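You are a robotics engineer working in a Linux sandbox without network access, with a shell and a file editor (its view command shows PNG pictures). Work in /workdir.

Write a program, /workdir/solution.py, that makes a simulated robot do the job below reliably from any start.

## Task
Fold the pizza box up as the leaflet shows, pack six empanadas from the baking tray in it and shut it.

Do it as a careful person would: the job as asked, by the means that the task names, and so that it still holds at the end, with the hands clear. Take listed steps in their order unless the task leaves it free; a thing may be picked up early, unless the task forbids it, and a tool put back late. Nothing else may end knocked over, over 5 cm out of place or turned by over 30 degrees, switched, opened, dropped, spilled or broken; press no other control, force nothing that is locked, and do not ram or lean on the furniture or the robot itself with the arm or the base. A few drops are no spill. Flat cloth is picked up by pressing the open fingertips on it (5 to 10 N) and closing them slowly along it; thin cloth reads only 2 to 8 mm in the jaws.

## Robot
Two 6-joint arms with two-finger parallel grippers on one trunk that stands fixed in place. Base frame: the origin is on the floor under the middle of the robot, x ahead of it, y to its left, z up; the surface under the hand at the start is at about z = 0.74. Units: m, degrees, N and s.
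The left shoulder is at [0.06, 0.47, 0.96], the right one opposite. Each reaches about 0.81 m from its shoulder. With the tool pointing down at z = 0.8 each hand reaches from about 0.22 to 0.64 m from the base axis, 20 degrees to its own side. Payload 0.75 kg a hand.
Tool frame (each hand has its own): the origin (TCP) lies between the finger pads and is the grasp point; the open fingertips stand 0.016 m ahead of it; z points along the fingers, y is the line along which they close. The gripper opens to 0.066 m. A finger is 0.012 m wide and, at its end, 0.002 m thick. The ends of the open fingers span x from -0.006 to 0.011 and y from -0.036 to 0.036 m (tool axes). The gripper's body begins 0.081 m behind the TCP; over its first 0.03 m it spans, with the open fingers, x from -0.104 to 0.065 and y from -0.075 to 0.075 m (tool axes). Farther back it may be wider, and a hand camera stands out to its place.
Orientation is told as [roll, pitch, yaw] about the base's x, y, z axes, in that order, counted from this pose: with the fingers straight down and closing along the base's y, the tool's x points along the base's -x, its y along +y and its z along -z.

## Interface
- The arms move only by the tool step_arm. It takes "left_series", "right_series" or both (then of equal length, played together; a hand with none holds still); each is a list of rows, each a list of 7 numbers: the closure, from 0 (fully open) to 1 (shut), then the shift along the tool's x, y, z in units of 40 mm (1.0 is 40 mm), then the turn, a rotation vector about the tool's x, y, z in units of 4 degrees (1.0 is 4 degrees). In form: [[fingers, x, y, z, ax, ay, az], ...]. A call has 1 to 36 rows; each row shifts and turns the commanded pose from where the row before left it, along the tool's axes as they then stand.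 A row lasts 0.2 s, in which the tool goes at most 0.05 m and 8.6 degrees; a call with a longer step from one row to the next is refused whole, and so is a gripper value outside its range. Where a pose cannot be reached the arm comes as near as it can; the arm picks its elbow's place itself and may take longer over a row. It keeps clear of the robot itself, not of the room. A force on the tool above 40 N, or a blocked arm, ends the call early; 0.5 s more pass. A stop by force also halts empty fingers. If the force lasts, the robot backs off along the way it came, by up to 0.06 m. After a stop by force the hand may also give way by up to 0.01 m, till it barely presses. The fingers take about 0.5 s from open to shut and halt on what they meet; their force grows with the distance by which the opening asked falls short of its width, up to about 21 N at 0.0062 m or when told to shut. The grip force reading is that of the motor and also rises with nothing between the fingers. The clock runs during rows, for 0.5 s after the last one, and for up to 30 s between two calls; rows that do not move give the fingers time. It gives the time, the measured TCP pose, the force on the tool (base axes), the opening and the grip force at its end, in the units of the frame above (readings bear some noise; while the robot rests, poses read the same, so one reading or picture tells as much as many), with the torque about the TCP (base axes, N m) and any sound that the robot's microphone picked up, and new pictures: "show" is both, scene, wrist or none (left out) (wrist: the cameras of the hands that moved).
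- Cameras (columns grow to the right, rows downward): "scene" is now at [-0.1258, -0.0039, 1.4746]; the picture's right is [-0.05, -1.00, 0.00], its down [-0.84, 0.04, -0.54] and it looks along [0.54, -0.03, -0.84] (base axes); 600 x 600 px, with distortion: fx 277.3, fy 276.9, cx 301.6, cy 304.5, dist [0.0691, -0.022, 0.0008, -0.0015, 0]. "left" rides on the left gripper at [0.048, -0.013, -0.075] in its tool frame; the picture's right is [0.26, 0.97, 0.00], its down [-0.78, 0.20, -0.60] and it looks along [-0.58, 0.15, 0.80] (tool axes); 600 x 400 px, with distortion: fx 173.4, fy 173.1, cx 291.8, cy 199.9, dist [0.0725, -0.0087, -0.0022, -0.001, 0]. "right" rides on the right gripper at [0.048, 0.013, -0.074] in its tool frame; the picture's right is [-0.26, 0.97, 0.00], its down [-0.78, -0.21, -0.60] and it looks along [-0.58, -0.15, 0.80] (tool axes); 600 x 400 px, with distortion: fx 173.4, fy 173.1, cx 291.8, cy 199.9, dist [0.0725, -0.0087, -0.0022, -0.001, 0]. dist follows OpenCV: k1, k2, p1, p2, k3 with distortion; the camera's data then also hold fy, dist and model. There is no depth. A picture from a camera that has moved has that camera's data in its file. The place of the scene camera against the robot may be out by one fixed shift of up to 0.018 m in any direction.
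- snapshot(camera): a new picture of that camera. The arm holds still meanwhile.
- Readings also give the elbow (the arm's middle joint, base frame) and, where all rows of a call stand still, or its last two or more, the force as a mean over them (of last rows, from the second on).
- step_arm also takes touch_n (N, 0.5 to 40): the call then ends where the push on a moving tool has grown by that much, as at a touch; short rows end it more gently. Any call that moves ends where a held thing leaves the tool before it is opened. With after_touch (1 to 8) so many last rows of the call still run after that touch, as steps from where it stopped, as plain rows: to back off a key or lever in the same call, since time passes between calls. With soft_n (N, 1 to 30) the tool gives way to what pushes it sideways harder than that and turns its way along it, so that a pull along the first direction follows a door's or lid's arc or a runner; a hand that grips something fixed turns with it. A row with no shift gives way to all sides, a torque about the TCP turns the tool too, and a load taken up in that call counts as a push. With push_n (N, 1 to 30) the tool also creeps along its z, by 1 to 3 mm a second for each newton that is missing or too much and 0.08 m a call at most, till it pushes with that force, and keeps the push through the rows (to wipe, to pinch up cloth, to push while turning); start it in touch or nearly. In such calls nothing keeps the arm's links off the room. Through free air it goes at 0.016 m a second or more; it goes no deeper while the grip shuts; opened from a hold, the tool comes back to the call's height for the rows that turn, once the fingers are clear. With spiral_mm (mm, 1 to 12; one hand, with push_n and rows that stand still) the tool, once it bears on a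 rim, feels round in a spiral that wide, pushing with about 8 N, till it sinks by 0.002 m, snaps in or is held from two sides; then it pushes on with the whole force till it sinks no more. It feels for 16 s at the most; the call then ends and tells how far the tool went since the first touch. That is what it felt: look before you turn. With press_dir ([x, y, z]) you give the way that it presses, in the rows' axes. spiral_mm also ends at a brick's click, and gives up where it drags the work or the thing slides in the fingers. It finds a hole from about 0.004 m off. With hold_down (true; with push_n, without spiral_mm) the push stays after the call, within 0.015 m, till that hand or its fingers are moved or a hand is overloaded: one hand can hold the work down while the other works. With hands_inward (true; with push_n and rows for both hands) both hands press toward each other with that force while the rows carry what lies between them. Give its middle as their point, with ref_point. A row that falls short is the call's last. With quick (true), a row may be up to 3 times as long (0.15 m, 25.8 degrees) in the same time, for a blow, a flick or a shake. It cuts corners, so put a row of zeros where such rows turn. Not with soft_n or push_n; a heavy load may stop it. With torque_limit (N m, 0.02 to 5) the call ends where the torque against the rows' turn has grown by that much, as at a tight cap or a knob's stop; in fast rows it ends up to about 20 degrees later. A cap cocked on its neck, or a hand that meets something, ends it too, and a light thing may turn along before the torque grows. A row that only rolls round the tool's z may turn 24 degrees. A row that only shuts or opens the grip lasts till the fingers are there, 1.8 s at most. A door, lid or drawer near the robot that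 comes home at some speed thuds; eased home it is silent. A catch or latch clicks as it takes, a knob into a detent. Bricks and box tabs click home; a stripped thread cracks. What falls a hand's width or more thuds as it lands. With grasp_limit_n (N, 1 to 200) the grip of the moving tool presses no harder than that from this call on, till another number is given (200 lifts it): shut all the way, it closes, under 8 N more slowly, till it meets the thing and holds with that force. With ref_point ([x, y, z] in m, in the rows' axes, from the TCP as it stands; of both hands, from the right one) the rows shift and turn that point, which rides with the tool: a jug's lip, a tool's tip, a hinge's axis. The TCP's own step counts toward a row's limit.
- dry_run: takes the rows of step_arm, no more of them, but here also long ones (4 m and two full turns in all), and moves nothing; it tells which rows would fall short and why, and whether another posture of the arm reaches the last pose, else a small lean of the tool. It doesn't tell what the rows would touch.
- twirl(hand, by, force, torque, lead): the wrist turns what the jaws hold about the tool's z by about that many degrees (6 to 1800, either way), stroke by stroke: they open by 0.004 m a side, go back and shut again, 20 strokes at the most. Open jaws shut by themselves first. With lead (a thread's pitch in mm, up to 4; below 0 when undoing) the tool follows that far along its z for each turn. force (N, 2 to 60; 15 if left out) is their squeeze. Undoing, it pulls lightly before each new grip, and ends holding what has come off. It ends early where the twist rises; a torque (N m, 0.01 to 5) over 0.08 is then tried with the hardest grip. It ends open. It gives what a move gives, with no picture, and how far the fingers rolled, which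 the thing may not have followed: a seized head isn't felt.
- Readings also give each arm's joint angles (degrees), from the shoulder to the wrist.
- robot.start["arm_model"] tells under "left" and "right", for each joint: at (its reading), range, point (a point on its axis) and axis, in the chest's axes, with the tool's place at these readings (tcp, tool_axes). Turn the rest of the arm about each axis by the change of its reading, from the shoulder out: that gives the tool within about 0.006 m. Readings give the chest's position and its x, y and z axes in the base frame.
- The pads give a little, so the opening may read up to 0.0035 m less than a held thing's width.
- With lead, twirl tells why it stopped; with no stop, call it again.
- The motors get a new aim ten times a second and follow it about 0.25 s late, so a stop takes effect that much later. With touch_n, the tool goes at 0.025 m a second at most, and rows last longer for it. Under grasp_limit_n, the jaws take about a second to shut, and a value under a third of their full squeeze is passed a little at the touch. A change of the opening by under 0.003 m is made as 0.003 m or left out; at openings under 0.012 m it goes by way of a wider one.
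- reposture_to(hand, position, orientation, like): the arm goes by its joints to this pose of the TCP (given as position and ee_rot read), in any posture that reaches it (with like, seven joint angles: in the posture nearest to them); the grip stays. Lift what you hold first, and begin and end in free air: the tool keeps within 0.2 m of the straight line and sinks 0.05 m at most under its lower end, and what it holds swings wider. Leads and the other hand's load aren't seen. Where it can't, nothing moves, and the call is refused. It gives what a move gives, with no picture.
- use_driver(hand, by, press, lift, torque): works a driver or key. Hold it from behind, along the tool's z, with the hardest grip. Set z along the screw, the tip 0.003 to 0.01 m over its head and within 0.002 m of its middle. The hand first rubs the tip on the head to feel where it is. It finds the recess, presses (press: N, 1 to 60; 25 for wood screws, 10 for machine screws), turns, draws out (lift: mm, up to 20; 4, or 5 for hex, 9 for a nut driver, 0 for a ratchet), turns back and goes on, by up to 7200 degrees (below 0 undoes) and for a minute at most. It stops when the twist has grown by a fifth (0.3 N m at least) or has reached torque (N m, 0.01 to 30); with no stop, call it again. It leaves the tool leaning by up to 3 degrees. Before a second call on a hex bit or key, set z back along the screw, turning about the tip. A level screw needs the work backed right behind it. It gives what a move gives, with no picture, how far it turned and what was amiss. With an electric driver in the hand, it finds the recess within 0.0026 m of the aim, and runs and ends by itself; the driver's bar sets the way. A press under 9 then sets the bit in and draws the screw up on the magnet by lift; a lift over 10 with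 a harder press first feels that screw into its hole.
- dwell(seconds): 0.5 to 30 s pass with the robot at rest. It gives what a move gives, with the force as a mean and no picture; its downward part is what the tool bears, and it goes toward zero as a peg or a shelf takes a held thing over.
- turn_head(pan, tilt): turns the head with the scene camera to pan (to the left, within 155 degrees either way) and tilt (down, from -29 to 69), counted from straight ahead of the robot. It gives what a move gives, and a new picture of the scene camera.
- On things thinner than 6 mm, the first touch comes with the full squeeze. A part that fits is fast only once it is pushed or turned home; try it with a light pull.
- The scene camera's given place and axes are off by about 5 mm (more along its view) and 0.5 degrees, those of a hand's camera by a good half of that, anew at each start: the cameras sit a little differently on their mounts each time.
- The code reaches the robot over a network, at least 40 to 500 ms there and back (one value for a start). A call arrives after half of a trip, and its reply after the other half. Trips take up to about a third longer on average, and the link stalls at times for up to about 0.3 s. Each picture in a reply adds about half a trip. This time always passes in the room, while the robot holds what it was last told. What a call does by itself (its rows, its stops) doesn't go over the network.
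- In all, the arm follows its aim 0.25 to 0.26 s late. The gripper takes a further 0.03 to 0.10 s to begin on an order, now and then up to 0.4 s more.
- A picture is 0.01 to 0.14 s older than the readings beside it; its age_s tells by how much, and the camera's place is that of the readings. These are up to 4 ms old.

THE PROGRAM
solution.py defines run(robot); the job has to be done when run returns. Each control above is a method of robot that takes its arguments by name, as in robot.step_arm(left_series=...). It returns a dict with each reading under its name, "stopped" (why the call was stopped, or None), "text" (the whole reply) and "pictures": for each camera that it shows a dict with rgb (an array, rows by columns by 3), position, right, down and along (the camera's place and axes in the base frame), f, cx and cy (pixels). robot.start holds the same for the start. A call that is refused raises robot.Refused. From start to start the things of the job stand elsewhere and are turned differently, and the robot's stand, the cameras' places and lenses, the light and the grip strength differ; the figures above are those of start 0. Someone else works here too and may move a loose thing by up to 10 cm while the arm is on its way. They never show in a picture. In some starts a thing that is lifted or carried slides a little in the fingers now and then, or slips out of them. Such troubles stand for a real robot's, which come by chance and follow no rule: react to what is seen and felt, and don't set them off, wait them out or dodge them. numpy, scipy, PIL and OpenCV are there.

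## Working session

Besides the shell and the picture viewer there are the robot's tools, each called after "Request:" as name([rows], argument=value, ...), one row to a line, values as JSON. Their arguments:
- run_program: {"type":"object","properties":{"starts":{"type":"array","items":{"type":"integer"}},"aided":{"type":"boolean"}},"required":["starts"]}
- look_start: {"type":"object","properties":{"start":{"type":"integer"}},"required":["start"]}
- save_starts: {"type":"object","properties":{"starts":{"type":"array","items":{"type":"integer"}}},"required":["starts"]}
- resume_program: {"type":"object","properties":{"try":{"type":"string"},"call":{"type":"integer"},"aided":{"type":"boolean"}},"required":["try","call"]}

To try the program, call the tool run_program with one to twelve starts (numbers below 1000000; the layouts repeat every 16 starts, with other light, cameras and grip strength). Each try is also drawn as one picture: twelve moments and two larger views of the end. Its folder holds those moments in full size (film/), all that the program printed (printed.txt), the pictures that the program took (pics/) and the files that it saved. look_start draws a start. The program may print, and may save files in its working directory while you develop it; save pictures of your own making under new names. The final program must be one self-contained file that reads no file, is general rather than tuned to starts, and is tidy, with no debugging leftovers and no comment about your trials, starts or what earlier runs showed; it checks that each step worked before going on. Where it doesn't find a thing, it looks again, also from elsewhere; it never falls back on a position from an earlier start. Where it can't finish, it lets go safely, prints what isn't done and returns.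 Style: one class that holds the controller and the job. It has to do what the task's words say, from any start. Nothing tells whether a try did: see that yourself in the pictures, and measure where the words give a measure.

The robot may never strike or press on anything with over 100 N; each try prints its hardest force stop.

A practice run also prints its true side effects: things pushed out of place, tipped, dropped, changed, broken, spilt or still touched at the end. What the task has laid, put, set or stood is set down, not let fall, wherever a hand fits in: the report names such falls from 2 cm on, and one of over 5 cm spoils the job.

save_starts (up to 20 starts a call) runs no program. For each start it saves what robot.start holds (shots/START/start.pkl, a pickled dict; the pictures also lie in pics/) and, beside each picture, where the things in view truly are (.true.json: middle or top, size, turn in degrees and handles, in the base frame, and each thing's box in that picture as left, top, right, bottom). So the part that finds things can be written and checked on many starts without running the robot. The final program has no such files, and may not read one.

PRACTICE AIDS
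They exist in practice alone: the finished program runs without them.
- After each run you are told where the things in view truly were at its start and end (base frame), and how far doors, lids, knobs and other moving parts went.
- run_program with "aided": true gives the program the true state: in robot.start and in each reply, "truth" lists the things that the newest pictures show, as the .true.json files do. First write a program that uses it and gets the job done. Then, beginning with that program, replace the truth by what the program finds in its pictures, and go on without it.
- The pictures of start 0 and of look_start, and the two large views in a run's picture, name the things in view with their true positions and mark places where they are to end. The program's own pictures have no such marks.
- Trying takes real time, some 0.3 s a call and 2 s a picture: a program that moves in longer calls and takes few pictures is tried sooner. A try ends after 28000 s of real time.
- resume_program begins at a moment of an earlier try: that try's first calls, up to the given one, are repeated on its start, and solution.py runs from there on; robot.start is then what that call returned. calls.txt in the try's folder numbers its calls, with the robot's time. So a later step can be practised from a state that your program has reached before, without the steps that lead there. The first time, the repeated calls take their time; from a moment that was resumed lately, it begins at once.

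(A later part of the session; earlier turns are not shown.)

```bash
cd /workdir && cat src/e_fold.py src/f_walls.py
```

```text
    # ---- creasing with one hand: one finger pins the card inside the crease, the other turns the panel up
    def hinge(self, name, along):
        """A place on a crease that lies on the table, the way out, the panel's width, the inner finger and the tool's lean."""
        B, i = self.box()[1], NAMES.index(name)
        out = np.cross(Z, AXIS[i])
        across = B @ (Y if abs(out[1]) > 0.5 else -X)
        K, n = self.spot(*(abs(out) * CREASE[i] + abs(AXIS[i]) * along)), B @ out
        length = (PANELS['inner' if name == 'top' else name][1] @ out).max() - CREASE[i] @ out
        return K, n, length, -np.sign(n @ across), lambda a: rot(np.cross(n, Z), a) @ tool(-Z, across)

    def bear(self, h, P, R, t, force, aside=0, **options):
        """A move that keeps the tool point t pressed on P with about that force."""
        self.press(h, at(P, R, t), load=(Z * force + aside, t), **options)
        P[2] = self.point(h, t)[2]

    def press(self, h, pose, **options):
        """A move that goes on when card slides out of the fingers."""
        for _ in range(3):
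            if self.go(h, pose, **options) or 'left the tool' not in self.why:
                break

    def away(self, h, side, lean):
        """Lets the panel go, and stands the hand up before it leaves the card, in which a leaning fingertip can catch."""
        t, wide, R = tip(side, self.width(h)), tip(side, WIDE), self.aim[h][1]
        P = self.point(h, t)
        self.press(h, at(P, R, t), load=(Z * 7, t), rows=2)
        half = lean(0.45 * np.degrees(np.arccos(min(1, -R[2, 2]))))
        self.press(h, at(P, half, wide), load=(Z * 6, wide), jaws=[WIDE], step=0.004, turn=3, rows=3)
        self.press(h, at(P, lean(-1), wide), load=(Z * 8, wide), turn=4)
        self.pinched = P, lean(-1), wide
        self.go(h, at(P + Z * 0.07, lean(0), wide))

    def free(self, h):
        """Rocks the fingertip where it last stood, in case the blank still clings to it."""
        P, R, t = self.pinched
        self.go(h, at(P + Z * 0.06, R, t), at(P, R, t), step=0.012)
        for a in (15, -15, 0):
            self.press(h, at(P, rot(R[:, 1], a) @ R, t), load=(Z * 10, t), turn=4)
        self.rise(h, 0.83)

    def lift(self, h, name, along):
        """Starts a crease: the outer pad takes the cut edge up by friction."""
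        K, n, length, side, lean = self.hinge(name, along)
        inner, outer, E, level, force = tip(side, WIDE), tip(-side, WIDE), K + n * (length + 0.004), -2.3, 25.5 + 2.5 * (n[0] + n[1])
        self.go(h, at(E + Z * 0.01, lean(-7), outer), jaws=WIDE)
        self.settle(h, tries=2)
        self.go(h, at(E - Z * 0.001, lean(-7), outer), load=(Z * 3, outer), step=0.004)
        E = np.r_[E[:2], self.point(h, outer)[2]] - n * 0.007
        self.go(h, at(E, lean(-7), outer), load=(Z * 2, outer), step=0.003)
        P = E - n * WIDE + Z * CARD
        self.go(h, at(P, lean(level - 0.3), inner), load=(Z * 10, inner * [1, 0.3, 1]), turn=1.5)
        P = self.point(h, inner)
        self.bear(h, P, lean(level), inner, force, rows=2)
        for _ in range(3):
            w = self.width(h) - 0.002
            self.bear(h, P, lean(level), tip(side, w), force, n * 6, jaws=w - 0.004, rows=2)
            if self.width(h) > w - 0.002:
                break
        d, reached = max(self.width(h) - length, 0.004), 0
        self.note('d%.0f' % (d * 1000))
        for a, squeeze in ((2, 6), (5, 7), (9, 8), (13, 8), (18, 8), (24, 8), (31, 7), (38, 6)):
            w = d * np.cos(np.radians(a)) + np.sqrt(length ** 2 - (d * np.sin(np.radians(a))) ** 2)
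            P -= n * 0.001
            self.bear(h, P, lean(level + a), tip(side, w), force, n * 7, jaws=w - squeeze / 1000, turn=2, rows=2)
            self.trail(h, a, w, P, n, side)
            if self.width(h) < w - squeeze / 1000 + 0.001:
                break
            reached, force = a, min(38, force + np.clip(34.5 - np.linalg.norm(self.force(h)), -2, 2))
        self.probe(h, name)
        self.away(h, side, lean)
        return reached * 1.25

    def bend(self, h, name, along, top):
        """Takes a started crease further, the hand leaning over with the panel's edge."""
        K, n, length, side, lean = self.hinge(name, along)
        start = self.angle(name)
        force, aside, first = np.interp(start, [10, 40], [24, 20]), np.interp(start, [10, 40], [3, 1]), min(0, start / 7.5 - 2.7)
        reach = rim(length, 0, min(start, 25) if name == 'flap' else start, 0)[0]
        d = min(length * 0.92, WIDE - 0.004 - reach)
        w = min(WIDE, d + reach + 0.007)
        P = self.pin(h, K - n * d, lean(first), tip(side, w), length * np.sin(np.radians(start)), force)
        d = (K - P) @ n
        up = rim(length, d, start, first)[1]
        for a in (first, 6, 15, 25, 35, 45)[:5 + (start > 16)]:
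            angles = np.arange(a - 5, a + 90, 0.25)
            angle = min(top, angles[np.argmin([abs(rim(length, d, b, a)[1] - up) for b in angles])])
            w, squeeze = span(length, d, angle, a), np.interp(angle - a, [10, 20, 35, 60], [0.008, 0.0065, 0.004, 0.002])
            self.bear(h, P, lean(a), tip(side, w), force, n * aside, jaws=[w - squeeze], turn=2.5, rows=3)
        while 90 < angle < top and rim(length, d, min(top, angle + 12), 45)[0] > 0.002:
            angle = min(top, angle + 12)
            w = span(length, d, angle, 45)
            self.press(h, at(P, lean(45), tip(side, w)), load=(Z * force, tip(side, w)), jaws=[max(0, w - 0.003)], rows=3)
        # Near the end a side wall's ears bear on the blank and lever the hand up.
        raised = lambda: self.point(h, tip(side, self.width(h)))[2] - P[2]
        while angle > 155 and raised() > 0.0015 and force < 32 and np.linalg.norm(self.force(h)) < 33:
            self.note('r%.1f/F%.0f' % (raised() * 1000, np.linalg.norm(self.force(h))))
            force += 4
            self.press(h, at(P, lean(45), tip(side, w)), load=(Z * force, tip(side, w)), jaws=[w - 0.005], rows=3)
        self.note('r%.1f' % (raised() * 1000))
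        angle -= max(0, raised()) * 1600 * (angle > 155)
        self.trail(h, angle, w, P, n, side)
        self.probe(h, name)
        self.away(h, side, lean)
        return angle

    def flatten(self, h, name, along, top):
        """Lays a standing panel over inward, so that it springs back to upright."""
        K, n, length, side, lean = self.hinge(name, along)
        start = self.angle(name)
        d = min(length + 0.003, WIDE - 0.004 - rim(length, 0, start, 0)[0])
        P = self.pin(h, K - n * d, lean(0), tip(side, WIDE), length, 22)
        d = (K - P) @ n
        for angle in np.r_[start + 3, np.arange(100, top - 5, 15), top]:
            u, v = rim(min(length - 0.012, d - 0.008), d, angle, 0)
            v = max(v + 0.001, 0.001)
            a = min(38, np.degrees(np.arctan2(v, u))) if angle > 90 else 20
            w = max(np.hypot(u, v), span(length, d, angle, a)) if angle < 90 + a else np.hypot(u, v)
            self.bear(h, P, lean(a), tip(side, w), 22, jaws=[min(WIDE, w - 0.001)],
                      turn=3, rows=2)
            self.trail(h, angle, w, P, n, side)
        self.probe(h, name)
        self.away(h, side, lean)
        return top

    def pin(self, h, P, R, t, clear, force):
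        """Sets the inner fingertip down on the card at P and presses; gives where it has come to stand."""
        self.go(h, at(P + Z * max(0.012, clear + 0.008), R, t), jaws=2 * abs(t[1]))
        self.settle(h, tries=2)
        self.go(h, at(P + Z * 0.008, R, t), at(P + Z * 0.002, R, t), load=(Z * 5, t), step=0.006)
        P = self.point(h, t)
        self.bear(h, P, R, t, force, rows=2)
        return P

    def drag(self, home, where):
        """Slides the box till its point `where` is at home, with fingertips pressed on it; to turn it takes both hands."""
        start, helper = self.spot(*where, 0), (0, 0.15 if self.angle('front') < 5 else 0.05, 35)
        shift, turn = np.r_[home + where - start[:2], 0], -self.x[2]

        def carried(pose, part=1):
            T = spin(2, turn * part)
            return start + shift * part + T @ (pose[0] - start), T @ pose[1]

        def fits(h, pose):
            return all(p[0] > 0.29 and reachable(h, (p + (p - shoulder(h)) * [0.03, 0.03, 0], R))
                       for p, R in (pose, carried(pose)))
        if abs(turn) < 0.06 or not fits('left', self.pinning('left', *helper, 0)):
            turn = 0
        places = [(0, -0.25), (-0.04, -0.25), (-0.04, -0.32), (0.05, -0.2), (0, -0.05), (0.04, -0.05), (0.04, 0.03)]
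        poses = [at(self.spot(*place, 0), self.box()[1] @ R) for place in places[:4 if turn else 7]
                 for R in (DOWN, tool(-Z, -X))]
        poses, (p0, R0) = [pose for pose in poses if fits('right', pose)], self.aim['right']
        if not poses:
            raise GiveUp('the box is out of reach')
        p, R = min(poses, key=lambda pose: np.linalg.norm(pose[0] - p0) - np.trace(pose[1].T @ R0))
        self.over('right', (p + Z * 0.015, R), jaws=0.06)
        self.go('right', (p + Z * 0.002, R), load=(Z * 6, tip()), step=0.005)
        self.go('right', at(self.point('right', tip()), R), load=(Z * 13, tip()), rows=2)
        if turn:
            self.pin_box('left', *helper)
        begin = {h: at(self.point(h, tip()), self.aim[h][1]) for h in ('right', 'left')[:1 + bool(turn)]}
        moves = {h: carried(pose)[0] - pose[0] for h, pose in begin.items()}
        parts = np.linspace(0, 1, int(max(map(np.linalg.norm, moves.values())) / 0.008) + 3)[1:]
        self.play({h: self.lay(h, [carried(pose, part) for part in parts],
                               load=(Z * 13 + moves[h] * 5 / (np.linalg.norm(moves[h]) + 0.002), tip()))
                   for h, pose in begin.items()})
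        for h in begin:
            self.settle(h, 0.004, 2)
            self.show('dragged', h)
        self.x[:2], self.x[2] = carried(self.box())[0][:2], self.x[2] + turn
        self.rise('right', 0.83)
        if turn:
            self.park('left')

    def astray(self, home, where, slack=0):
        off = self.spot(*where, 0)[:2] - where - home
        return abs(self.x[2]) > 0.085 or (abs(off - slack / 2) > np.abs(slack) / 2 + np.array([0.012, 0.015])).any()

    def bring(self, x, y):
        home, where = np.array([x, y]), np.zeros(2)
        for _ in range(6):
            if not self.astray(home, where):
                return
            self.drag(home, where)
            self.look('right')
        raise GiveUp('the box does not slide into place')

    def crease(self, name, along, want, home):
        """Folds a panel up until it stays at about that angle by itself."""
        parts, (c, B) = ('top', 'inner') if name == 'top' else (name,), self.box()
        where, home = ((self.hinge(name, along)[0] - c) @ B)[:2], np.array(home)

        def above():
            K, n, length, side, lean = self.hinge(name, along)
            return at(K + n * (length * np.cos(self.x[ANGLE[name]]) - 0.04) + Z * 0.08, lean(0))
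        h, guesses, top, folds = 'right', (), 12 + want / 0.61, 0
        for _ in range(40):
            self.over(h, nearest(h, above()), jaws=WIDE)
            if not self.look(h, guesses=guesses):
                if guesses:
                    self.free(h)
                self.hover(h, above, guesses)
            start, guesses = sum(map(self.angle, parts)), ()
            if start > want - (3 if want < 70 else 4 * folds - 3):
                return
            if self.astray(home, where, -0.05 * self.hinge(name, along)[1][:2]):
                self.drag(home, where)
                continue
            if start < 8:
                most = self.lift(h, name, along)
            elif start < 72 or name[0] != 'wing':
                most = self.bend(h, name, along, 160 if name[0] == 'side' else min(top, 149))
                folds += (name[0] == 'side') * np.interp(most, [138, 140, 155, 157], [0, 0.3, 0.3, 1])
            else:
                most, top, folds = self.flatten(h, name, along, min(top + 13, 172)), top + 4, folds + 1
            if name[0] == 'side' and most > 150:
                self.x[[ANGLE[ear, name[1]] for ear in ('front ear', 'back ear')]] = np.radians(min(3 * (148 - most), -10))
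            angle = max(start, 0.6 * (most - 12 * len(parts)))
            for part in parts:
                guesses = self.expect(part, *np.array([angle, 0, min(105, angle + 15)]) / len(parts))
            guesses = [dict.fromkeys(parts, *guess.values()) for guess in guesses]
        raise GiveUp(f'a crease does not fold: {name}')

    # ---- the walls: one hand holds the box, the other folds
    def pinning(self, h, x, y, lean, z):
        return at(self.spot(x, y, z), rot(X, SIDE[h] * lean) @ self.box()[1] @ DOWN)

    def hold(self, h, x, y, lean):
        self.hover(h, lambda: self.pinning(h, x, y, lean, 0.08))
        self.pin_box(h, x, y, lean)

    def pin_box(self, h, x, y, lean):
        """Presses the box on the table with the shut fingers, leaning away from the other hand."""
        self.over(h, self.pinning(h, x, y, lean, 0.02), jaws=0)
        self.settle(h, tries=1)
        self.go(h, self.pinning(h, x, y, lean, 0.003), load=(Z * 4, tip()), step=0.006)
        self.go(h, at(self.point(h, tip()), self.aim[h][1]), load=(Z * 15, tip()), rows=3)
        self.show('hold', h)

    def clamp(self, h, s):
        """Takes a side wall between the fingers and presses the box down."""
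        pose = lambda z: at(self.spot(s * 0.1085, -0.085, z), tool(-Z, -self.box()[1] @ X))
        for _ in range(3):
            self.hover(h, lambda: pose(0.08))
            self.go(h, pose(0.063), jaws=0.044)
            self.settle(h, tries=1)
            self.go(h, pose(0.018))
            self.settle(h, tries=1)
            self.grip(h, 0)
            self.go(h, self.aim[h], load=(Z * 8, tip()), rows=2)
            self.show('clamp', h)
            if 0.0004 < self.width(h) < 0.008:
                self.x[ANGLE['side', s]] = np.radians(89)
                return
            self.release(h)
        raise GiveUp('a side wall cannot be gripped')

    def release(self, h):
        self.go(h, self.aim[h], rows=2)
        self.grip(h, 0.03)
        self.rise(h)

    def sweep(self, h, name, want):
        """Turns an ear inward with the shut fingers until it stays at about that angle."""
        s, end, t = name[1], 1 if name[0] == 'front ear' else -1, np.array([0.0025, 0, -0.004])

        def pose(angle, z=0.049):
            arm = lambda a: rot(Z, a) @ [0.011, 0.036, 0] + [0.1065, 0.1085, 0]
            far = max((self.spot(*arm(a) * [s, end, 0]) for a in (-66, -30, 30, 90, 160)),
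                      key=lambda p: np.linalg.norm(p - shoulder(h)))
            return at(self.spot(*arm(angle) * [s, end, 0] + Z * z), leaning(h, far, 8), t)
        guesses, top = self.expect(name, self.angle(name), -45, 100), 12 + want / 0.59
        for _ in range(4):
            self.hover(h, lambda: pose(40, 0.12), guesses)
            start = self.angle(name)
            if start > want - 5:
                return
            first = -66 if start < 45 else min(start, 60) - 40
            self.go(h, pose(first, 0.09), jaws=0)
            self.go(h, pose(first))
            self.settle(h, tries=1)
            self.go(h, *[pose(a) for a in np.r_[np.arange(first + 12, top, 12), top]])
            self.settle(h, tries=1)
            self.probe(h, name)
            self.go(h, *[pose(a) for a in np.arange(top - 20, 60, -20)], pose(60), pose(55, 0.09))
            guesses, top = self.expect(name, want, -45, 100), min(top + 7, 174)
        raise GiveUp(f'an ear does not stay in: {name}')

    def front(self, dy, z, angle=0, r=0):
        """A place dy inside the front crease and z above it, and from there r along a panel at that angle."""
        return self.spot(-0.02, 0.111 - dy + r * np.cos(np.radians(angle)), CARD / 2 + z + r * np.sin(np.radians(angle)))

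    def scoop(self, h):
        """Slides a finger under the raised front edge and swings the whole front up."""
        _, n, _, side, lean = self.hinge('front', 0)
        outer, E = tip(-side, WIDE), self.front(-0.112, 0)
        self.over(h, at(E + Z * 0.012, lean(-40), outer), jaws=WIDE)
        self.settle(h, tries=2)
        self.go(h, at(E - Z * 0.001, lean(-40), outer), load=(Z * 2, outer), step=0.004)
        E[2] = self.point(h, outer)[2] + 0.002
        self.go(h, at(E, lean(-40), outer), rows=2)
        self.go(h, at(E - n * 0.02, lean(-40), outer), step=0.003)
        self.show('under', h, -side)
        for part in np.split(np.arange(4.0, 92, 5), 3):
            self.go(h, *[at(self.front(0, 0, a - 1.3, 0.086), lean(a / 6 - 40), outer) for a in part],
                    load=(rot(np.cross(n, Z), part[-1] - 90) @ n * 2, outer), step=0.008)
        self.probe(h, 'front')
        p, R = self.aim[h]
        self.go(h, (p + n * 0.03, R), (p + n * 0.07 + Z * 0.02, R), (p + n * 0.07 + Z * 0.04, R))

    def stand(self, h, other):
        """Pushes the front wall upright and turns what rises above it inward."""
        _, n, _, side, lean = self.hinge('front', 0)
        inner, outer, fold = tip(side, WIDE), tip(-side, WIDE), self.angle('top') + self.angle('inner')
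        if fold > 60:
            self.over(h, at(self.front(-0.055, 0.025), lean(-40), outer), 0.88, WIDE)
            self.settle(h, tries=1)
            self.go(h, at(self.front(-0.003, 0.028), lean(-40), outer), step=0.005, load=(n * 3, outer))
            return
        angles = np.linspace(min(60, self.angle('front')) - 12, 90, 6)
        widths, radii = np.interp(angles, [35, 75], [0.012, WIDE]), np.interp(angles, [60, 90], [0.088, 0.068])
        poses = [at(self.front(0, 0, a - 3, r), lean(-30), tip(side, w)) for a, r, w in zip(angles, radii, widths)]
        self.over(h, (poses[0][0] + n * 0.02, poses[0][1]), 0.88, widths[0])
        self.go(h, *poses, jaws=widths, step=0.01, load=(n * 3, inner))
        self.settle(h, tries=2)
        self.show('stand', h, side)
        # Only a push close above the wall makes the wall top's crease give before the inner wall's does.
        start = self.point(other, tip())
        for a, r, force in ((100, 0.019, 16), (115, 0.019, 20), (135, 0.022, 14), (150, 0.03, 9), (160, 0.036, 7)):
            push = rot(np.cross(n, Z), a - 90) @ n * force
            self.play({h: self.lay(h, [at(self.front(0, 0.049, a, r) + unit(push) * 0.0035, lean(-32), inner)],
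                                   load=(push, inner), rows=4),
                       other: self.lay(other, [self.aim[other]], rows=4,
                                       load=(Z * (11 + 0.75 * force) - n * max(0, push @ n - 8), tip()))})
            self.probe(h, 'front', 'top', 'inner')
            self.note('o%.0f,%.0f/%.0f' % (*(self.point(other, tip()) - start)[1:] * 1000, np.linalg.norm(self.force(other))))
            self.show('push', h, side)

    def wrap(self, h, path):
        """Leads the inner fingertip along a path (mm inward, mm up, lean, force), the outer one backing the front wall.

        Tells whether the card has let it get there."""
        _, n, _, side, lean = self.hinge('front', 0)
        for dy, z, a, force in path:
            w, P = (dy / 1000 + CARD / 2) / np.cos(np.radians(a)), self.front(dy / 1000, z / 1000)
            self.press(h, at(P, lean(a), tip(side, w)), jaws=[w - 0.001], rows=4, load=(Z * force + n, tip(side, w)))
            self.note('%d,%d:w%.0f/F%.0f/z%.0f' % (dy, z, (self.width(h) - w) * 1000, self.force(h)[2], (self.point(h, tip(side, self.width(h))) - P)[2] * 1000))
        self.probe(h, 'top', 'inner', ('side', 1), ('side', -1), ('front ear', 1), ('front ear', -1))
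        return self.point(h, tip(side, self.width(h)))[2] < P[2] + 0.008

    def roll(self, h, other):
        """Turns the inner wall down behind the front wall and squeezes the two together; tells whether it has them."""
        n, s = self.hinge('front', 0)[1], min((1, -1), key=lambda s: self.angle(('side', s)))
        for attempt in range(3):
            if self.wrap(h, [(36, 61, -38, 7), (26, 57, -38, 10), (20, 53, -38, 13), (20, 51, -38, 15),
                             (30, 49, -30, 11), (42, 46, -22, 7), (48, 41, -12, 6)]):
                break
            # The ear of a side wall that leans outward stands proud and props the inner wall.
            self.x[[ANGLE[k] for k in ('front', 'top', 'inner')]] = np.radians([91, 66, 14])
            (self.release if attempt else self.rise)(other)
            self.clamp(other, s * (-1) ** attempt)
            self.wrap(h, [(44, 50, -25, 4)])
        else:
            self.rise(h)
            self.release(other)
            return False
        self.wrap(h, [(46, 31, -5, 6), (42, 23, 0, 7), (36, 17, 0, 9), (31, 11, 0, 12), (29, 3, 0, 14)])
        p, R = self.aim[h]
        self.go(h, (p, R), rows=3, load=(Z * 2, tip()))
        for w in (0.024, 0.018, 0.012, 0.006, 0.002, 0.002):
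            self.press(h, (p + n * (0.03 - np.clip(self.width(h), 0.009, w + 0.008)) / 2, R), jaws=[w], rows=5, load=(Z, tip()))
        self.show('squeezed', h)
        doubled = 0.006 < self.width(h) < 0.012
        if doubled:
            p = at(np.r_[self.point(h, tip())[:2], self.front(0, 0.002)[2]], R)[0]
            for force in (22, 14):
                self.go(h, (p, R), load=(Z * force, tip()), rows=3)
            self.show('down', h)
            for w in (0.005, 0.008, 0.011, 0.014, 0.018):
                self.press(h, (p, R), jaws=[w], load=(Z * 14, tip()), rows=5)
        self.grip(h, 0.03)
        self.rise(h)
        (self.release if attempt else self.rise)(other)
        return doubled

    def seat(self, h, x):
        """Presses on the front wall's top, so that the inner wall's tabs go home."""
        leans = [rot(X, SIDE[h] * a) @ tool(-Z, self.box()[1] @ X) for a in (0, 6, 12, 18)]
        R = next((R for R in leans if reachable(h, at(self.spot(x + 0.008, 0.1, 0.068), R))), leans[-1])
        pose = lambda z: at(self.spot(x, 0.1065, z), R)
        self.over(h, pose(0.068), jaws=0.05)
        self.settle(h, tries=2)
        self.go(h, pose(0.053), load=(Z * 5, tip()), step=0.005)
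        P = self.point(h, tip())
        for force in (12, 20, 28):
            self.go(h, at(P - Z * 0.001, self.aim[h][1]), load=(Z * force, tip()), rows=3)
        self.show('seat', h)
        self.probe(h, 'top', 'inner')
        self.rise(h)
```

```bash
cd /workdir && cat src/g_lid.py src/h_pack.py src/i_job.py src/z_run.py dev/dbg.py dev/t.py
```

```text
    # ---- the lid
    def on_lid(self, back, lid, r, up=0.0):
        """A place on the lid's middle line, r from its crease and up from it on the inside."""
        p = rot(-X, back) @ (rot(-X, lid) @ [0, -r, up] - Y * 0.0505)
        return self.spot(*p + [0, -0.112, CARD / 2])

    def hoist(self, h):
        """Takes the lid by its flap and raises it, so that the back wall is creased and the lid stays off the table."""
        _, n, _, side, lean = self.hinge('flap', 0)

        def pose(angle, lid=0, off=0.0):
            R = rot(np.cross(self.box()[1] @ -Y, Z), angle + max(62, self.angle('flap')) - 90)
            return at(self.on_lid(angle - lid, lid, 0.2095) + R @ Z * (0.018 + off),
                      R @ rot(n, np.interp(angle, [45, 75], [0, 18])) @ self.hinge('flap', 0)[4](0))
        self.hover(h, lambda: pose(self.angle('back'), off=0.07))
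        start = self.angle('back')
        self.go(h, pose(start, off=0.04), jaws=0.04)
        self.settle(h, tries=2)
        self.go(h, pose(start))
        self.settle(h, tries=1)
        self.grip(h, 0, grasp_limit_n=10)
        self.show('flap', h)
        if self.width(h) > 0.0004:
            self.go(h, *[pose(a, min(13, 0.45 * (a - start))) for a in np.linspace(start + 5, 80, 17)], step=0.012)
            self.probe(h, 'back', 'lid', 'flap')
            self.go(h, *[pose(a) for a in np.arange(70, 23, -4)], step=0.012)
            start = 26
        self.grip(h, 0.04, grasp_limit_n=200)
        self.go(h, pose(start, off=0.07))

    def swing(self, h, stop):
        """Carries the lid over on the back of one hand's shut fingers, while the other keeps the box from sliding."""
        B = self.box()[1]
        brace = lambda y, z: at(self.spot(0, y, z), tool(-Z - self.box()[1] @ Y, self.box()[1] @ Y))
        self.hover(stop, lambda: brace(0.126, 0.11), z=0.88)
        self.go(stop, brace(0.126, 0.03), jaws=0, grasp_limit_n=200)
        self.settle(stop, tries=1)
        self.go(stop, brace(0.116, 0.03))
        R, start = self.hinge('flap', 0)[4](-45), min(115, self.angle('back') + self.angle('lid') - 3)

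        def pose(angle):
            lid = max(min(12, 0.2 * angle), angle - 90)
            return at(self.on_lid(angle - lid, lid, np.interp(angle, [110, 140], [0.188, 0.1]), -0.003), R)
        self.over(h, at(self.on_lid(0, 0, 0.26, 0.03), R), 0.95, 0)
        self.go(h, pose(start))
        self.go(h, *[pose(a) for a in np.linspace(start + 4, 125, 28)], step=0.012)
        self.probe(stop, 'back', 'lid', 'flap', ('wing', 1), ('wing', -1))
        self.go(h, *[pose(a) for a in np.linspace(129, 150, 7)], step=0.012)
        self.show('swung', h)
        self.probe(stop, 'back', 'lid', 'flap', ('wing', 1), ('wing', -1))

    def tuck(self, h, other):
        """Lowers the lid with one finger while the second bends the flap in behind the front wall."""
        _, n, _, side, lean = self.hinge('front', 0)
        top = lambda lid: self.on_lid(90, lid, 0.185, -0.002)

        def pinch(lid, place, load):
            gap = place - top(lid)
            w = np.linalg.norm(gap)
            self.press(h, at(top(lid), lean(np.degrees(np.arcsin(gap[2] / w))), tip(side, w)), jaws=[min(w, WIDE)],
                       step=0.004, rows=3, load=(load, tip(-side, w)))
            self.note('%d:w%.0f' % (lid, (self.width(h) - w) * 1000))
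            self.probe(h, 'back', 'lid', 'flap')
        inner, (p, R) = tip(side, 0.056), self.aim[h]
        self.go(h, (p + n * 0.04 + Z * 0.01, R), (p + n * 0.08 + Z * 0.12, R), at(top(60) + n * 0.06 + Z * 0.03, lean(-15), inner),
                at(top(60) + Z * 0.02, lean(-15), inner), jaws=[0, 0, 0.056, 0.056])
        self.settle(h, tries=1)
        self.go(h, at(top(64), lean(-15), inner), step=0.008)
        (p, R), Q, T = self.aim[other], self.spot(0, -0.126, 0.02), tool(-Z * 0.866 + n * 0.5, self.box()[1] @ X)
        self.go(other, (p - R[:, 2] * 0.04, R), at(Q - n * 0.03 + Z * 0.1, T), at(Q - n * 0.02, T), at(Q + n * 0.004, T), jaws=0.05)
        for lid, flap, d in ((68, 75, 0.03), (72, 92, 0.028), (76, 97, 0.026), (80, 95, 0.025), (82, 92, 0.022), (84, 88, 0.017)):
            down = self.box()[1] @ rot(-X, 90 + lid + flap) @ [0, -d, -0.002]
            pinch(lid, self.on_lid(90, lid, 0.2095) + down, n * 3 + Z * 3 * (lid > 79))
        for lid, y in ((86, 0.112), (87, 0.135)):
            pinch(lid, self.spot(0, y, 0.056), Z * 2)
        inner = tip(side, WIDE)
        self.go(h, at(top(89), lean(-12), inner), jaws=[WIDE], step=0.004, load=(Z * 6, inner))
        self.probe(h, 'back', 'lid', 'flap')
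        p, R = self.aim[other]
        self.go(other, (p - n * 0.03, R))
        self.rise(other)
        p, R = self.aim[h]
        self.go(h, (p + Z * 0.02, R), step=0.004)
        self.rise(h, 0.9)

    # ---- the empanadas
    def stock(self, h):
        """The empanadas that the head sees outside the box, and how many of them cover a part of its floor."""
        self.look()
        (c, B), mask = self.box(), crust(self.view('scene'), self.x)
        outside = [e for e in pastries(mask)
                   if np.linalg.norm((e[0] - shoulder(h))[:2]) < 0.72 and max(abs((e[0] - c) @ B)) > 0.105]
        dough = (np.argwhere(mask) * CELL + AREA[:, 0] - c[:2]) @ B[:2, :2]
        return outside, lambda middle, half: (abs(dough - middle) < half).all(1).sum() * CELL ** 2 / 0.00207

    def take(self, h, place, along, lean):
        """Grips an empanada softly across its width; gives the tool point that stands for its foot, or None."""
        t = np.array([0, 0, 0.012])

        def pose(z):
            u = along if along @ (place - shoulder(h)) > 0 else -along
            poses = [at(place + Z * (self.x[3] + 0.0095 + 0.007 * np.sin(np.radians(a))),
                        rot(np.cross(u, Z), a) @ tool(-Z, np.cross(Z, u)), t) for a in (lean, lean - 10, lean + 12, lean + 24)]
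            p, R = next((p for p in poses if all(reachable(h, (p[0] + Z * k, p[1])) for k in (0, 0.12))), poses[0])
            return p + Z * z, R
        for k in range(5):
            self.over(h, pose(0.07), 0.87, WIDE)
            near = [e for e in pastries(crust(self.view(h), self.x)) if np.linalg.norm(e[0] - place) < 0.04]
            if not near:
                return None
            old, (place, along) = place, min(near, key=lambda e: np.linalg.norm(e[0] - place))
            if k and np.linalg.norm(place - old) < 0.005:
                break
        self.spotted(place, along)
        self.go(h, pose(0.035), jaws=0.058)
        self.settle(h, tries=2)
        self.go(h, pose(0), step=0.012)
        self.settle(h, tries=1)
        self.grip(h, 0, grasp_limit_n=4)
        self.show('got', h)
        foot = (place + Z * (self.x[3] + 0.004) - self.pose(h)[0]) @ self.pose(h)[1]
        if 0.028 < self.width(h) < 0.047:
            self.taken = h, pose(0)
        else:
            self.grip(h, 0.058)
        self.rise(h, 0.83)
        return foot if self.jaws[h] < 0.015 < self.width(h) else None

    def put(self, h, foot, x, y, lean):
        """Sets the held empanada down in the box, lengthwise; tells whether it was still in the fingers."""
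        def pose(z):
            u = self.box()[1] @ -Y
            return at(self.spot(x, y, z + CARD), rot(np.cross(u, Z), lean) @ tool(-Z, np.cross(Z, u)), foot)
        self.hover(h, lambda: pose(0.07), z=0.83, jaws=None)
        if self.width(h) < 0.015:
            return False
        self.go(h, pose(0.02))
        self.settle(h, tries=1)
        self.go(h, pose(0), step=0.008)
        self.settle(h, tries=1)
        self.show('set', h)
        self.grip(h, min(WIDE, self.width(h) + 0.013))
        self.taken = None
        self.rise(h, 0.84)
        return True

    # ---- the job
    def side_walls(self):
        self.crease(('side', -1), 0, 87, (0.412, -0.175))
        self.crease(('side', 1), 0, 87, (0.4, -0.175))

    def front_edge(self):
        self.crease('top', -0.02, 9, (0.37, -0.18))
        self.bring(0.378, -0.113)

    def front_ears(self):
        self.front_edge()
        for s in (1, -1):
            stood = self.x[ANGLE['side', s]]
            self.clamp('right', s)
            self.sweep('left', ('front ear', s), 88)
            self.release('right')
            self.x[ANGLE['side', s]] = stood

    def steady_front(self, guesses=()):
        self.park('left')
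        self.bring(0.375, -0.115)
        self.hold('right', -0.02, -0.015, 32)
        self.hover('left', lambda: at(self.front(-0.085, 0.095), self.hinge('front', 0)[4](-25)), guesses)

    def raise_front(self):
        for attempt in range(4):
            if attempt:
                self.park('left')
                self.x[[ANGLE['top'], ANGLE['inner']]] = 0
                self.front_edge()
            self.steady_front()
            self.scoop('left')
            self.look('left', guesses=self.expect('front', 39, 0, 54))
            if self.angle('front') > 20:
                return
        raise GiveUp('the front does not come up')

    def lock_front(self):
        names, clicks = ('front', 'top', 'inner'), self.clicks
        states = [dict(zip(names, s)) for s in [(90, 80, 100), (54, 55, 60), (54, 55, 44), (54, 55, 28), (54, 35, 10),
                                                (54, 20, 35), (54, 10, 5), (42, 55, 44), (42, 35, 10)]]
        for attempt in range(4):
            if attempt:
                self.steady_front(states)
            self.stand('left', 'right')
            doubled = self.roll('left', 'right')
            self.park('right')
            self.x[[ANGLE[k] for k in names]] = np.radians(list(states[0 if doubled else 2].values()))
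            self.look('left', guesses=states if doubled else states[1:])
            for x in (0, 0.055, -0.055):
                if self.angle('front') > 80 and (x == 0 or self.clicks < clicks + 2):
                    self.seat('left', x)
                    self.look('left', guesses=states)
            if self.angle('front') > 80:
                for name in names + (('side', 1), ('side', -1), ('front ear', 1), ('front ear', -1)):
                    self.x[ANGLE[name]] = np.radians(90)
                return
        raise GiveUp('the front wall does not lock')

    def back_ears(self):
        self.hold('left', 0, 0.05, 30)
        for s in (1, -1):
            self.sweep('right', ('back ear', s), 90)
        self.park('left')

    def lid_flaps(self):
        self.crease(('wing', -1), -0.27, 88, (0.395, -0.05))
        self.crease(('wing', 1), -0.25, 88, (0.385, -0.04))
        self.crease('flap', 0, 58, (0.365, -0.04))

    def back_wall(self):
        for attempt in range(3):
            if attempt:
                self.x[ANGLE['back']] = 0
                self.bring(0.375, -0.115)
                self.back_ears()
                self.lid_flaps()
            self.bring(0.355, -0.015)
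            self.rise('right', 0.88)
            self.go('right', nearest('right', (self.aim['right'][0] - Y * 0.1, self.aim['right'][1])))
            self.hold('left', 0, 0.04, 25)
            self.hoist('right')
            self.rise('left')
            self.look('right', guesses=self.expect('back', 20, 0, 36))
            if self.angle('back') > 12:
                self.park('right')
                return
        raise GiveUp('the lid does not come up')

    def pack(self):
        h, missed = 'left', []
        for attempt in range(20):
            self.park(h)
            outside, cover = self.stock(h)
            inside = cover((0, 0), 0.1)
            self.note('stock %d/%.1f' % (len(outside), inside))
            if inside > (4.5 if not self.slots else 5.3 if not outside else 5.9):
                return
            if not outside or not self.slots:
                self.robot.turn_head(pan=(20, -15, 0)[attempt % 3], tilt=55)
                continue
            slot = min(self.slots, key=lambda s: max(cover(s[:2], (0.016, 0.028)), 0.15))
            place, along = min(outside, key=lambda e: np.linalg.norm(e[0] - shoulder(h))
                               + sum(np.linalg.norm(e[0] - p) < 0.02 for p in missed))
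            foot = self.take(h, place, along, slot[2])
            if foot is None:
                missed.append(place)
            elif self.put(h, foot, *slot):
                self.slots.remove(slot)
        raise GiveUp('not all six are in the box')

    def shut(self):
        names = 'back', 'lid', 'flap'
        states = [dict(zip(names, s)) for s in [(90, 90, 90), (88, 80, 80), (88, 70, 70), (86, 60, 62), (80, 50, 62),
                                                (65, 45, 62), (50, 40, 62), (35, 25, 62), (20, 0, 62)]]
        for _ in range(3):
            self.swing('right', 'left')
            self.tuck('left', 'right')
            self.park('right')
            self.x[[ANGLE[k] for k in names]] = np.radians(90)
            self.hover('left', lambda: at(self.front(-0.05, 0.14), self.hinge('front', 0)[4](-25)), states, 0.92)
            self.park('left')
            if self.angle('back') + self.angle('lid') > 174:
                return
        raise GiveUp('the lid does not stay shut')

    def steps(self):
        return [('find the blank', self.survey), ('fold the side walls up', self.side_walls),
                ('fold the front ears in', self.front_ears), ('fold the front wall up', self.raise_front),
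                ('lock the inner wall', self.lock_front), ('fold the back ears in', self.back_ears),
                ('fold the wings and the flap up', self.lid_flaps), ('fold the back wall up', self.back_wall),
                ('pack the empanadas', self.pack), ('shut the lid', self.shut)]

    def let_go(self):
        """Sets down what is held and takes both hands clear."""
        for h in SIDE:
            try:
                if self.taken and self.taken[0] == h and self.width(h) > 0.015 > self.jaws[h]:
                    self.over(h, self.taken[1], 0.87)
                self.go(h, self.aim[h], rows=2)
                self.grip(h, min(WIDE, self.width(h) + 0.014), grasp_limit_n=200)
                self.park(h)
            except (GiveUp, self.robot.Refused):
                self.reposture(h, np.array([0.33, -0.53 * SIDE[h], 1.0]), DOWN)
        self.taken = None

    def work(self):
        steps, setbacks = self.steps(), 0
        while steps:
            try:
                steps[0][1]()
                steps.pop(0)
            except (GiveUp, self.robot.Refused) as trouble:
                self.let_go()
                setbacks += 1
                if setbacks > 3:
                    print(f'Stopped: {trouble}. Not done: ' + ', '.join(what for what, _ in steps) + '.')
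                    return
        print('The box is folded, packed and shut.')


def run(robot):
    Job(robot).work()


import pickle, json
TRUTH={'front':'front wall','top':'wall top','inner':'inner wall','back':'back wall','lid':'lid','flap':'lid flap'}
for _s,_n in ((1,'left '),(-1,'right ')):
    for _a,_b in (('side','side'),('front ear','front ear'),('back ear','back ear'),('wing','lid wing')): TRUTH[_a,_s]=_n+_b
SHORT={k:(k if isinstance(k,str) else ''.join(w[0] for w in k[0].split())+'+-'[k[1]<0]) for k in TRUTH}
_match=match; LAST={}
def match(*a,**k):
    r=_match(*a,**k); LAST['share']=r[2]; LAST['n']=LAST.get('n',0)+1; return r
class Dev(Job):
    def __init__(s,robot,state=None):
        Job.__init__(s,robot); s.seen={}; s.looks=[]; s.count={}; s.buf=[]; s.gauge=np.zeros(2); s.states={}; s.logf=open('log.txt','w'); s.calls=0
        if state:
            for k,v in state.items(): setattr(s,k,np.array(v) if isinstance(v,list) else v)
            for h in SIDE: s.resync(h)
            for h in SIDE: s.reposture(h,s.pose(h)[0]+Z*0.003,s.pose(h)[1])
    def log(s,*a): print(*a,file=s.logf,flush=True)
    def note(s,t): s.buf.append(t)
    def mark(s,name):
        s.states[name]=dict(time=s.now['time'],x=s.x.tolist(),gauge=s.gauge.tolist(),**{k:np.array(getattr(s,k)).tolist() for k in ('food',) if hasattr(s,k)}); json.dump(s.states,open('states.json','w')); s.log('== %s t=%.1f'%(name,s.now['time']))
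    def play(s,plans,**k):
        ok=Job.play(s,plans,**k)
        ex=[l for l in s.now['text'].split('\n') if not l.startswith(('time','left_','right_','chest','head','stops so far','left joints','right joints'))]
        if ex: s.note('>>%s'%[e[:300] if 'reach' in e else 'slip' if 'left the tool' in e else 'FORCE' if 'passed its' in e else e[:70] for e in ex])
        return ok
    def view(s,name):
        v=Job.view(s,name); s.count[name]=s.count.get(name,0)+1
        for x in s.now.get('truth',[]): s.seen[x['name']]=dict(x,t=s.now['time'])
        s.vs=getattr(s,'vs',[])[-3:]+[dict(name=name,pose=s.read(name) if name in SIDE else None,pic={k:(cv2.imencode('.png',a)[1] if k=='rgb' else a) for k,a in s.now['pictures'][name].items()},truth=s.now.get('truth'))]
        return v
    def ang(s,n): return s.seen.get('pizza box '+TRUTH[n],{'now':0})['now']
    def survey(s):
        Job.survey(s)
        if 'pizza box' in s.seen: s.gauge=s.x[:2]-s.seen['pizza box']['centre'][:2]
        s.log('survey',(s.gauge*1000).round(1),*[np.degrees(s.x[OFFSET[h]]).round(1) for h in SIDE],*[(s.x[MOUNT[h]][:3]*1000).round(1) for h in MOUNT],round(s.x[3]*1000,1))
    def look(s,*hands,guesses=()):
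        x0=s.x.copy(); LAST['n']=0; ok=Job.look(s,*hands,guesses=guesses); moved={n for g in guesses for n in g}; b=s.seen.get('pizza box')
        with open('looks.pkl','ab') as f: pickle.dump(dict(time=s.now['time'],x0=x0,x=s.x.copy(),guesses=guesses,views=s.vs[-1-len(hands):],seen=dict(s.seen),gauge=s.gauge),f)
        s.looks.append(0)
        if s.buf: s.log('   ',' '.join(s.buf)); s.buf=[]
        an=' '.join('%s=%.0f'%(SHORT[n],s.angle(n))+('[%.0f]'%s.ang(n) if b else '') for n in ANGLE if n in (moved or {}) or b and abs(s.angle(n)-s.ang(n))>4)
        s.log('L%d t%.0f %s%.2f%s (%.0f %.0f %.1f)'%(len(s.looks)-1,s.now['time'],''.join(h[0] for h in hands),LAST['share'],'*'*(LAST['n']-1),*s.x[:2]*1000,np.degrees(s.x[2])),'e(%.0f %.0f %.0f)'%(*(s.x[:2]-s.gauge-b['centre'][:2])*1000,(np.degrees(s.x[2])-b['yaw'])%360-180) if b else '',an)
        return ok
    def trail(s,h,a,w,P,n,side):
        T=s.point(h,tip(side,s.width(h))); s.note('%d:%.0f/%.0f/%.0f,%.0f'%(a,(s.width(h)-w)*1000,s.now[h+'_grip_force'],s.force(h)[2],np.linalg.norm(s.force(h))))
    def probe(s,h,*names):
        if not PROBE: return
        r=s.robot.snapshot(camera=h); T={x['name']:x for x in r.get('truth',[])}; b=T.get('pizza box')
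        s.note('[%s %s]'%(' '.join('%.0f'%T['pizza box '+TRUTH[n]]['now'] if 'pizza box '+TRUTH[n] in T else '?' for n in names),b and '%.0f,%.0f'%tuple((b['centre'][:2]+s.gauge-s.x[:2])*1000)))
    def spotted(s,p,u):
        E=[t for t in s.now.get('truth',[]) if t['name']=='empanada']
        if E:
            e=min(E,key=lambda e:np.linalg.norm(e['centre'][:2]-p[:2])); d=(p[:2]-e['centre'][:2])*1000
            s.note('emp(%.0f %.0f) d(%.0f %.0f %.0f)'%(*p[:2]*1000,*d,(np.degrees(np.arctan2(u[1],u[0]))-e['yaw']+90)%180-90))
    def show(s,tag,h,side=0):
        t=tip(side,s.width(h)); f=lambda v:'(%s)'%' '.join('%.0f'%x for x in v); c,B=s.box()
        s.log('   ',tag,h[0],'tip',f((s.point(h,t)-c)@B*1000),'err',f((s.point(h,t)-s.aim[h][0]-s.aim[h][1]@t)*1000),'F',f(s.force(h)),'w%.1f/%.0f g%.0f'%(s.width(h)*1000,s.jaws[h]*1000,s.now[h+'_grip_force']),*s.buf); s.buf=[]
    def steps_from(s,a,b=99):
        try:
            for i,(what,step) in list(enumerate(s.steps()))[a:b+1]:
                for k in range(2):
                    try: step(); break
                    except (GiveUp,s.robot.Refused) as e:
                        import traceback
                        s.log('GIVEUP',what,e,*[f.name for f in traceback.extract_tb(e.__traceback__)][1:]); s.let_go()
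                else: return
                s.log('   ',*s.buf); s.buf=[]; s.mark(str(i))
        except Exception as e:
            import traceback; s.log('ERROR',traceback.format_exc()[-900:])
        finally: s.log('   ',*s.buf)
STATE=None; PROBE=True
def run(robot):
    Dev(robot,STATE).steps_from(0)
```

```bash
cd /workdir && sed -n '/== 7/,$p' runs/086_start89/log.txt | cut -c1-260 | head -90; ls runs/086_start89 runs/086_start89/film
```

```text
== 7 t=1454.5
L68 t1460 0.75 (356 -14 -0.7) e(-3 -0 0) top=99[90] back=15[0] s+=94[90]
    stock 6/0.0
L69 t1482 0.78 (356 -14 -0.7) e(-3 -0 0) top=99[90] back=15[0] s+=95[90]
    got l tip (27 308 7) err (-2 -1 -1) F (2 -2 4) w37.0/0 g3 stock 6/0.0 emp(389 294) d(1 1 -1)
L70 t1500 l0.66 (361 -16 -0.9) e(1 -2 0) top=99[90] s+=94[90]
    set l tip (54 -44 4) err (0 0 -1) F (6 -10 4) w37.0/0 g3
L71 t1515 0.73 (356 -12 -1.0) e(-2 0 0) top=99[90] s+=94[90]
    got l tip (78 416 5) err (-6 1 -2) F (4 -1 -0) w36.3/0 g4 stock 5/0.9 emp(447 401) d(3 8 18)
L72 t1538 l0.70 (359 -13 -1.0) e(0 -0 -0) top=99[90] w-=84[88]
    set l tip (-2 -41 5) err (3 0 1) F (2 -1 4) w35.2/0 g4
L73 t1552 0.72 (356 -12 -0.9) e(-3 0 0) top=99[90] s+=93[89] w-=84[88]
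    got l tip (80 237 5) err (-1 1 -3) F (-0 0 9) w37.2/0 g3 stock 4/1.8 emp(441 222) d(6 3 -0)
L74 t1572 l0.68 (358 -12 -1.0) e(-0 0 0) top=99[90] w-=84[88]
    set l tip (-52 -43 4) err (2 -0 1) F (4 -6 7) w37.0/0 g2
L75 t1586 0.72 (355 -11 -1.1) e(-3 0 -0) top=99[90] s+=94[89] w-=84[88]
    got l tip (104 327 5) err (-2 -0 -1) F (1 -0 2) w36.3/0 g5 stock 3/2.6 emp(468 312) d(6 3 1)
L76 t1605 l0.71 (358 -11 -1.1) e(-0 1 -0) top=99[90] w-=84[88]
    set l tip (56 39 5) err (2 2 1) F (-10 11 4) w36.3/0 g4
L77 t1619 0.71 (355 -11 -1.0) e(-3 0 -0) top=99[90] s+=94[89] w-=84[88]
    got l tip (141 245 11) err (5 -1 5) F (0 0 8) w37.2/0 g4 stock 2/3.4 emp(496 230) d(4 5 -0)
L78 t1637 l0.69 (357 -10 -1.1) e(-1 2 -0) top=99[90] w-=84[88]
    set l tip (7 34 10) err (2 -1 1) F (0 1 3) w37.0/0 g3
L79 t1651 0.70 (355 -11 -1.1) e(-3 1 -0) top=99[90] w-=84[88]
    stock 1/4.5
L80 t1670 0.73 (355 -11 -1.1) e(-3 1 -0) top=99[90] s+=94[89] w-=84[88]
    stock 1/4.4
L81 t1689 0.73 (355 -11 -1.1) e(-3 0 -0) top=99[90] s+=94[89] w-=84[88]
    stock 1/4.4
L82 t1708 0.73 (355 -11 -1.1) e(-3 0 -0) top=99[90] s+=95[89] w-=84[88]
    stock 1/4.4
L83 t1727 0.74 (355 -11 -1.1) e(-3 0 -0) top=99[90] s+=96[89] w-=84[88]
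    stock 1/4.5
L84 t1746 0.73 (355 -11 -1.1) e(-3 0 -0) top=99[90] s+=96[89]
    stock 1/4.4
L85 t1765 0.74 (355 -11 -1.1) e(-3 0 -0) top=99[90] s+=96[89]
    stock 1/4.4
L86 t1784 0.75 (355 -11 -1.1) e(-3 0 -0) top=99[90] s+=96[89] w-=84[88]
    stock 1/4.4
L87 t1803 0.75 (355 -11 -1.1) e(-3 0 -0) top=99[90] s+=96[89] w-=84[88]
    stock 1/4.4
L88 t1822 0.76 (355 -11 -1.1) e(-3 0 -0) top=99[90] s+=96[89] w-=84[88]
    stock 1/4.4
L89 t1842 0.75 (355 -11 -1.1) e(-3 0 -0) top=99[90] s+=96[89] w-=84[88]
    stock 1/4.5
L90 t1861 0.74 (355 -11 -1.1) e(-3 0 -0) top=99[90] s+=96[89] w-=84[88]
    stock 1/4.5
L91 t1880 0.75 (355 -11 -1.1) e(-3 0 -0) top=99[90] s+=96[89]
    stock 1/4.5
L92 t1899 0.73 (355 -11 -1.1) e(-3 0 -0) top=99[90] s+=96[89]
GIVEUP pack the empanadas not all six are in the box pack
    stock 1/4.4
L93 t1923 0.74 (355 -11 -1.1) e(-3 0 -0) top=99[90] s+=96[89] w-=84[88]
    stock 1/4.5
L94 t1942 0.74 (355 -11 -1.1) e(-3 0 -0) top=100[90] s+=96[89] w-=84[88]
    stock 1/4.4
L95 t1962 0.74 (355 -11 -1.1) e(-3 0 -0) top=100[90] s+=96[89] w-=84[88]
    stock 1/4.4
L96 t1981 0.74 (355 -11 -1.1) e(-3 0 -0) top=100[90] s+=96[89]
    stock 1/4.5
L97 t2000 0.76 (355 -11 -1.1) e(-3 0 -0) top=100[90] s+=96[89]
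    stock 1/4.4
L98 t2018 0.74 (355 -11 -1.1) e(-3 0 -0) top=100[90] s+=96[89]
    stock 1/4.5
L99 t2038 0.77 (355 -11 -1.1) e(-3 0 -0) top=100[90] s+=96[89]
    stock 1/4.5
L100 t2057 0.73 (355 -11 -1.1) e(-3 0 -0) top=100[90] s+=97[89]
    stock 1/4.5
L101 t2076 0.75 (355 -11 -1.1) e(-3 0 -0) top=100[90] s+=97[89] w-=84[88]
    stock 1/4.4
L102 t2095 0.76 (355 -11 -1.1) e(-3 0 -0) top=100[90] s+=97[89] w-=84[88]
    stock 1/4.5
L103 t2114 0.75 (355 -11 -1.1) e(-3 0 -0) top=100[90] s+=97[89]
    stock 1/4.4
L104 t2133 0.75 (355 -11 -1.1) e(-3 0 -0) top=100[90] s+=97[89] w-=84[88]
    stock 1/4.4
L105 t2142 0.76 (355 -11 -1.1) e(-3 0 -0) top=100[90] s+=97[89] w-=84[88]
    stock 1/4.5
L106 t2162 0.76 (355 -11 -1.1) e(-3 0 -0) top=100[90] s+=97[89]
    stock 1/4.4
L107 t2171 0.75 (355 -11 -1.1) e(-3 0 -0) top=100[90] s+=97[89] w+=100[96]
    stock 1/4.4
L108 t2190 0.74 (355 -11 -1.1) e(-3 0 -0) top=100[90] s+=97[89] w+=100[96]
    stock 1/4.5
L109 t2209 0.77 (355 -11 -1.1) e(-3 0 -0) top=100[90] s+=97[89] w+=100[96]
    stock 1/4.4
L110 t2228 0.76 (355 -11 -1.1) e(-3 0 -0) top=100[90] s+=97[89] w+=101[96]
    stock 1/4.4
L111 t2238 0.79 (355 -11 -1.1) e(-3 0 -0) top=100[90] s+=97[89] w+=101[96]
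    stock 1/4.4
runs/086_start89:
calls.txt
film
film.png
log.txt
looks.pkl
pics
printed.txt
solution.py
states.json

runs/086_start89/film:
00_0s.png
01_1398s.png
02_1747s.png
03_1861s.png
04_1942s.png
05_2057s.png
06_2095s.png
07_2142s.png
08_2171s.png
09_2209s.png
10_2257s.png
11_2280s.png
```

```bash
cd /workdir && for d in runs/086_*; do echo "$d: $(grep -E '^== |GIVEUP|ERROR' $d/log.txt | sed -E 's/== ([0-9]) t=([0-9]+).*/\1:\2/' | cut -c1-90 | tr '\n' ' ')"; done
```

```text
runs/086_start70: 0:99 1:465 2:626 3:665 4:762 5:825 6:1255 7:1317 8:1527 9:1607 
runs/086_start76: 0:96 1:414 2:546 3:582 4:676 5:734 6:1161 7:1218 8:1421 GIVEUP shut the lid the box is not where it should be shut hover GIVEUP shut the lid the box is not where it should be shut swing hover 
runs/086_start80: 0:95 1:446 2:568 3:604 4:695 5:754 6:1143 7:1200 8:1437 9:1513 
runs/086_start82: 0:96 1:408 2:560 3:597 4:695 5:755 6:1070 7:1117 8:1316 GIVEUP shut the lid the lid does not stay shut shut GIVEUP shut the lid the lid does not stay shut shut 
runs/086_start83: 0:85 1:374 2:524 3:558 GIVEUP lock the inner wall the front wall does not lock lock_front GIVEUP lock the inner wall the front wall does not lock lock_front 
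runs/086_start87: 0:105 1:576 2:762 3:803 4:912 5:980 6:1426 7:1492 8:1783 9:1876 
runs/086_start89: 0:92 1:431 2:565 3:601 4:810 5:865 6:1397 7:1454 GIVEUP pack the empanadas not all six are in the box pack GIVEUP pack the empanadas not all six are in the box pack 
runs/086_start91: 0:91 1:367 2:488 3:522 GIVEUP lock the inner wall a place is out of reach lock_front roll wrap press go lay GIVEUP lock the inner wall a place is out of reach lock_front roll wrap press go lay 
runs/086_start93: 0:106 1:427 2:568 3:610 4:710 5:779 6:1136 7:1202 8:1440 9:1528 
```

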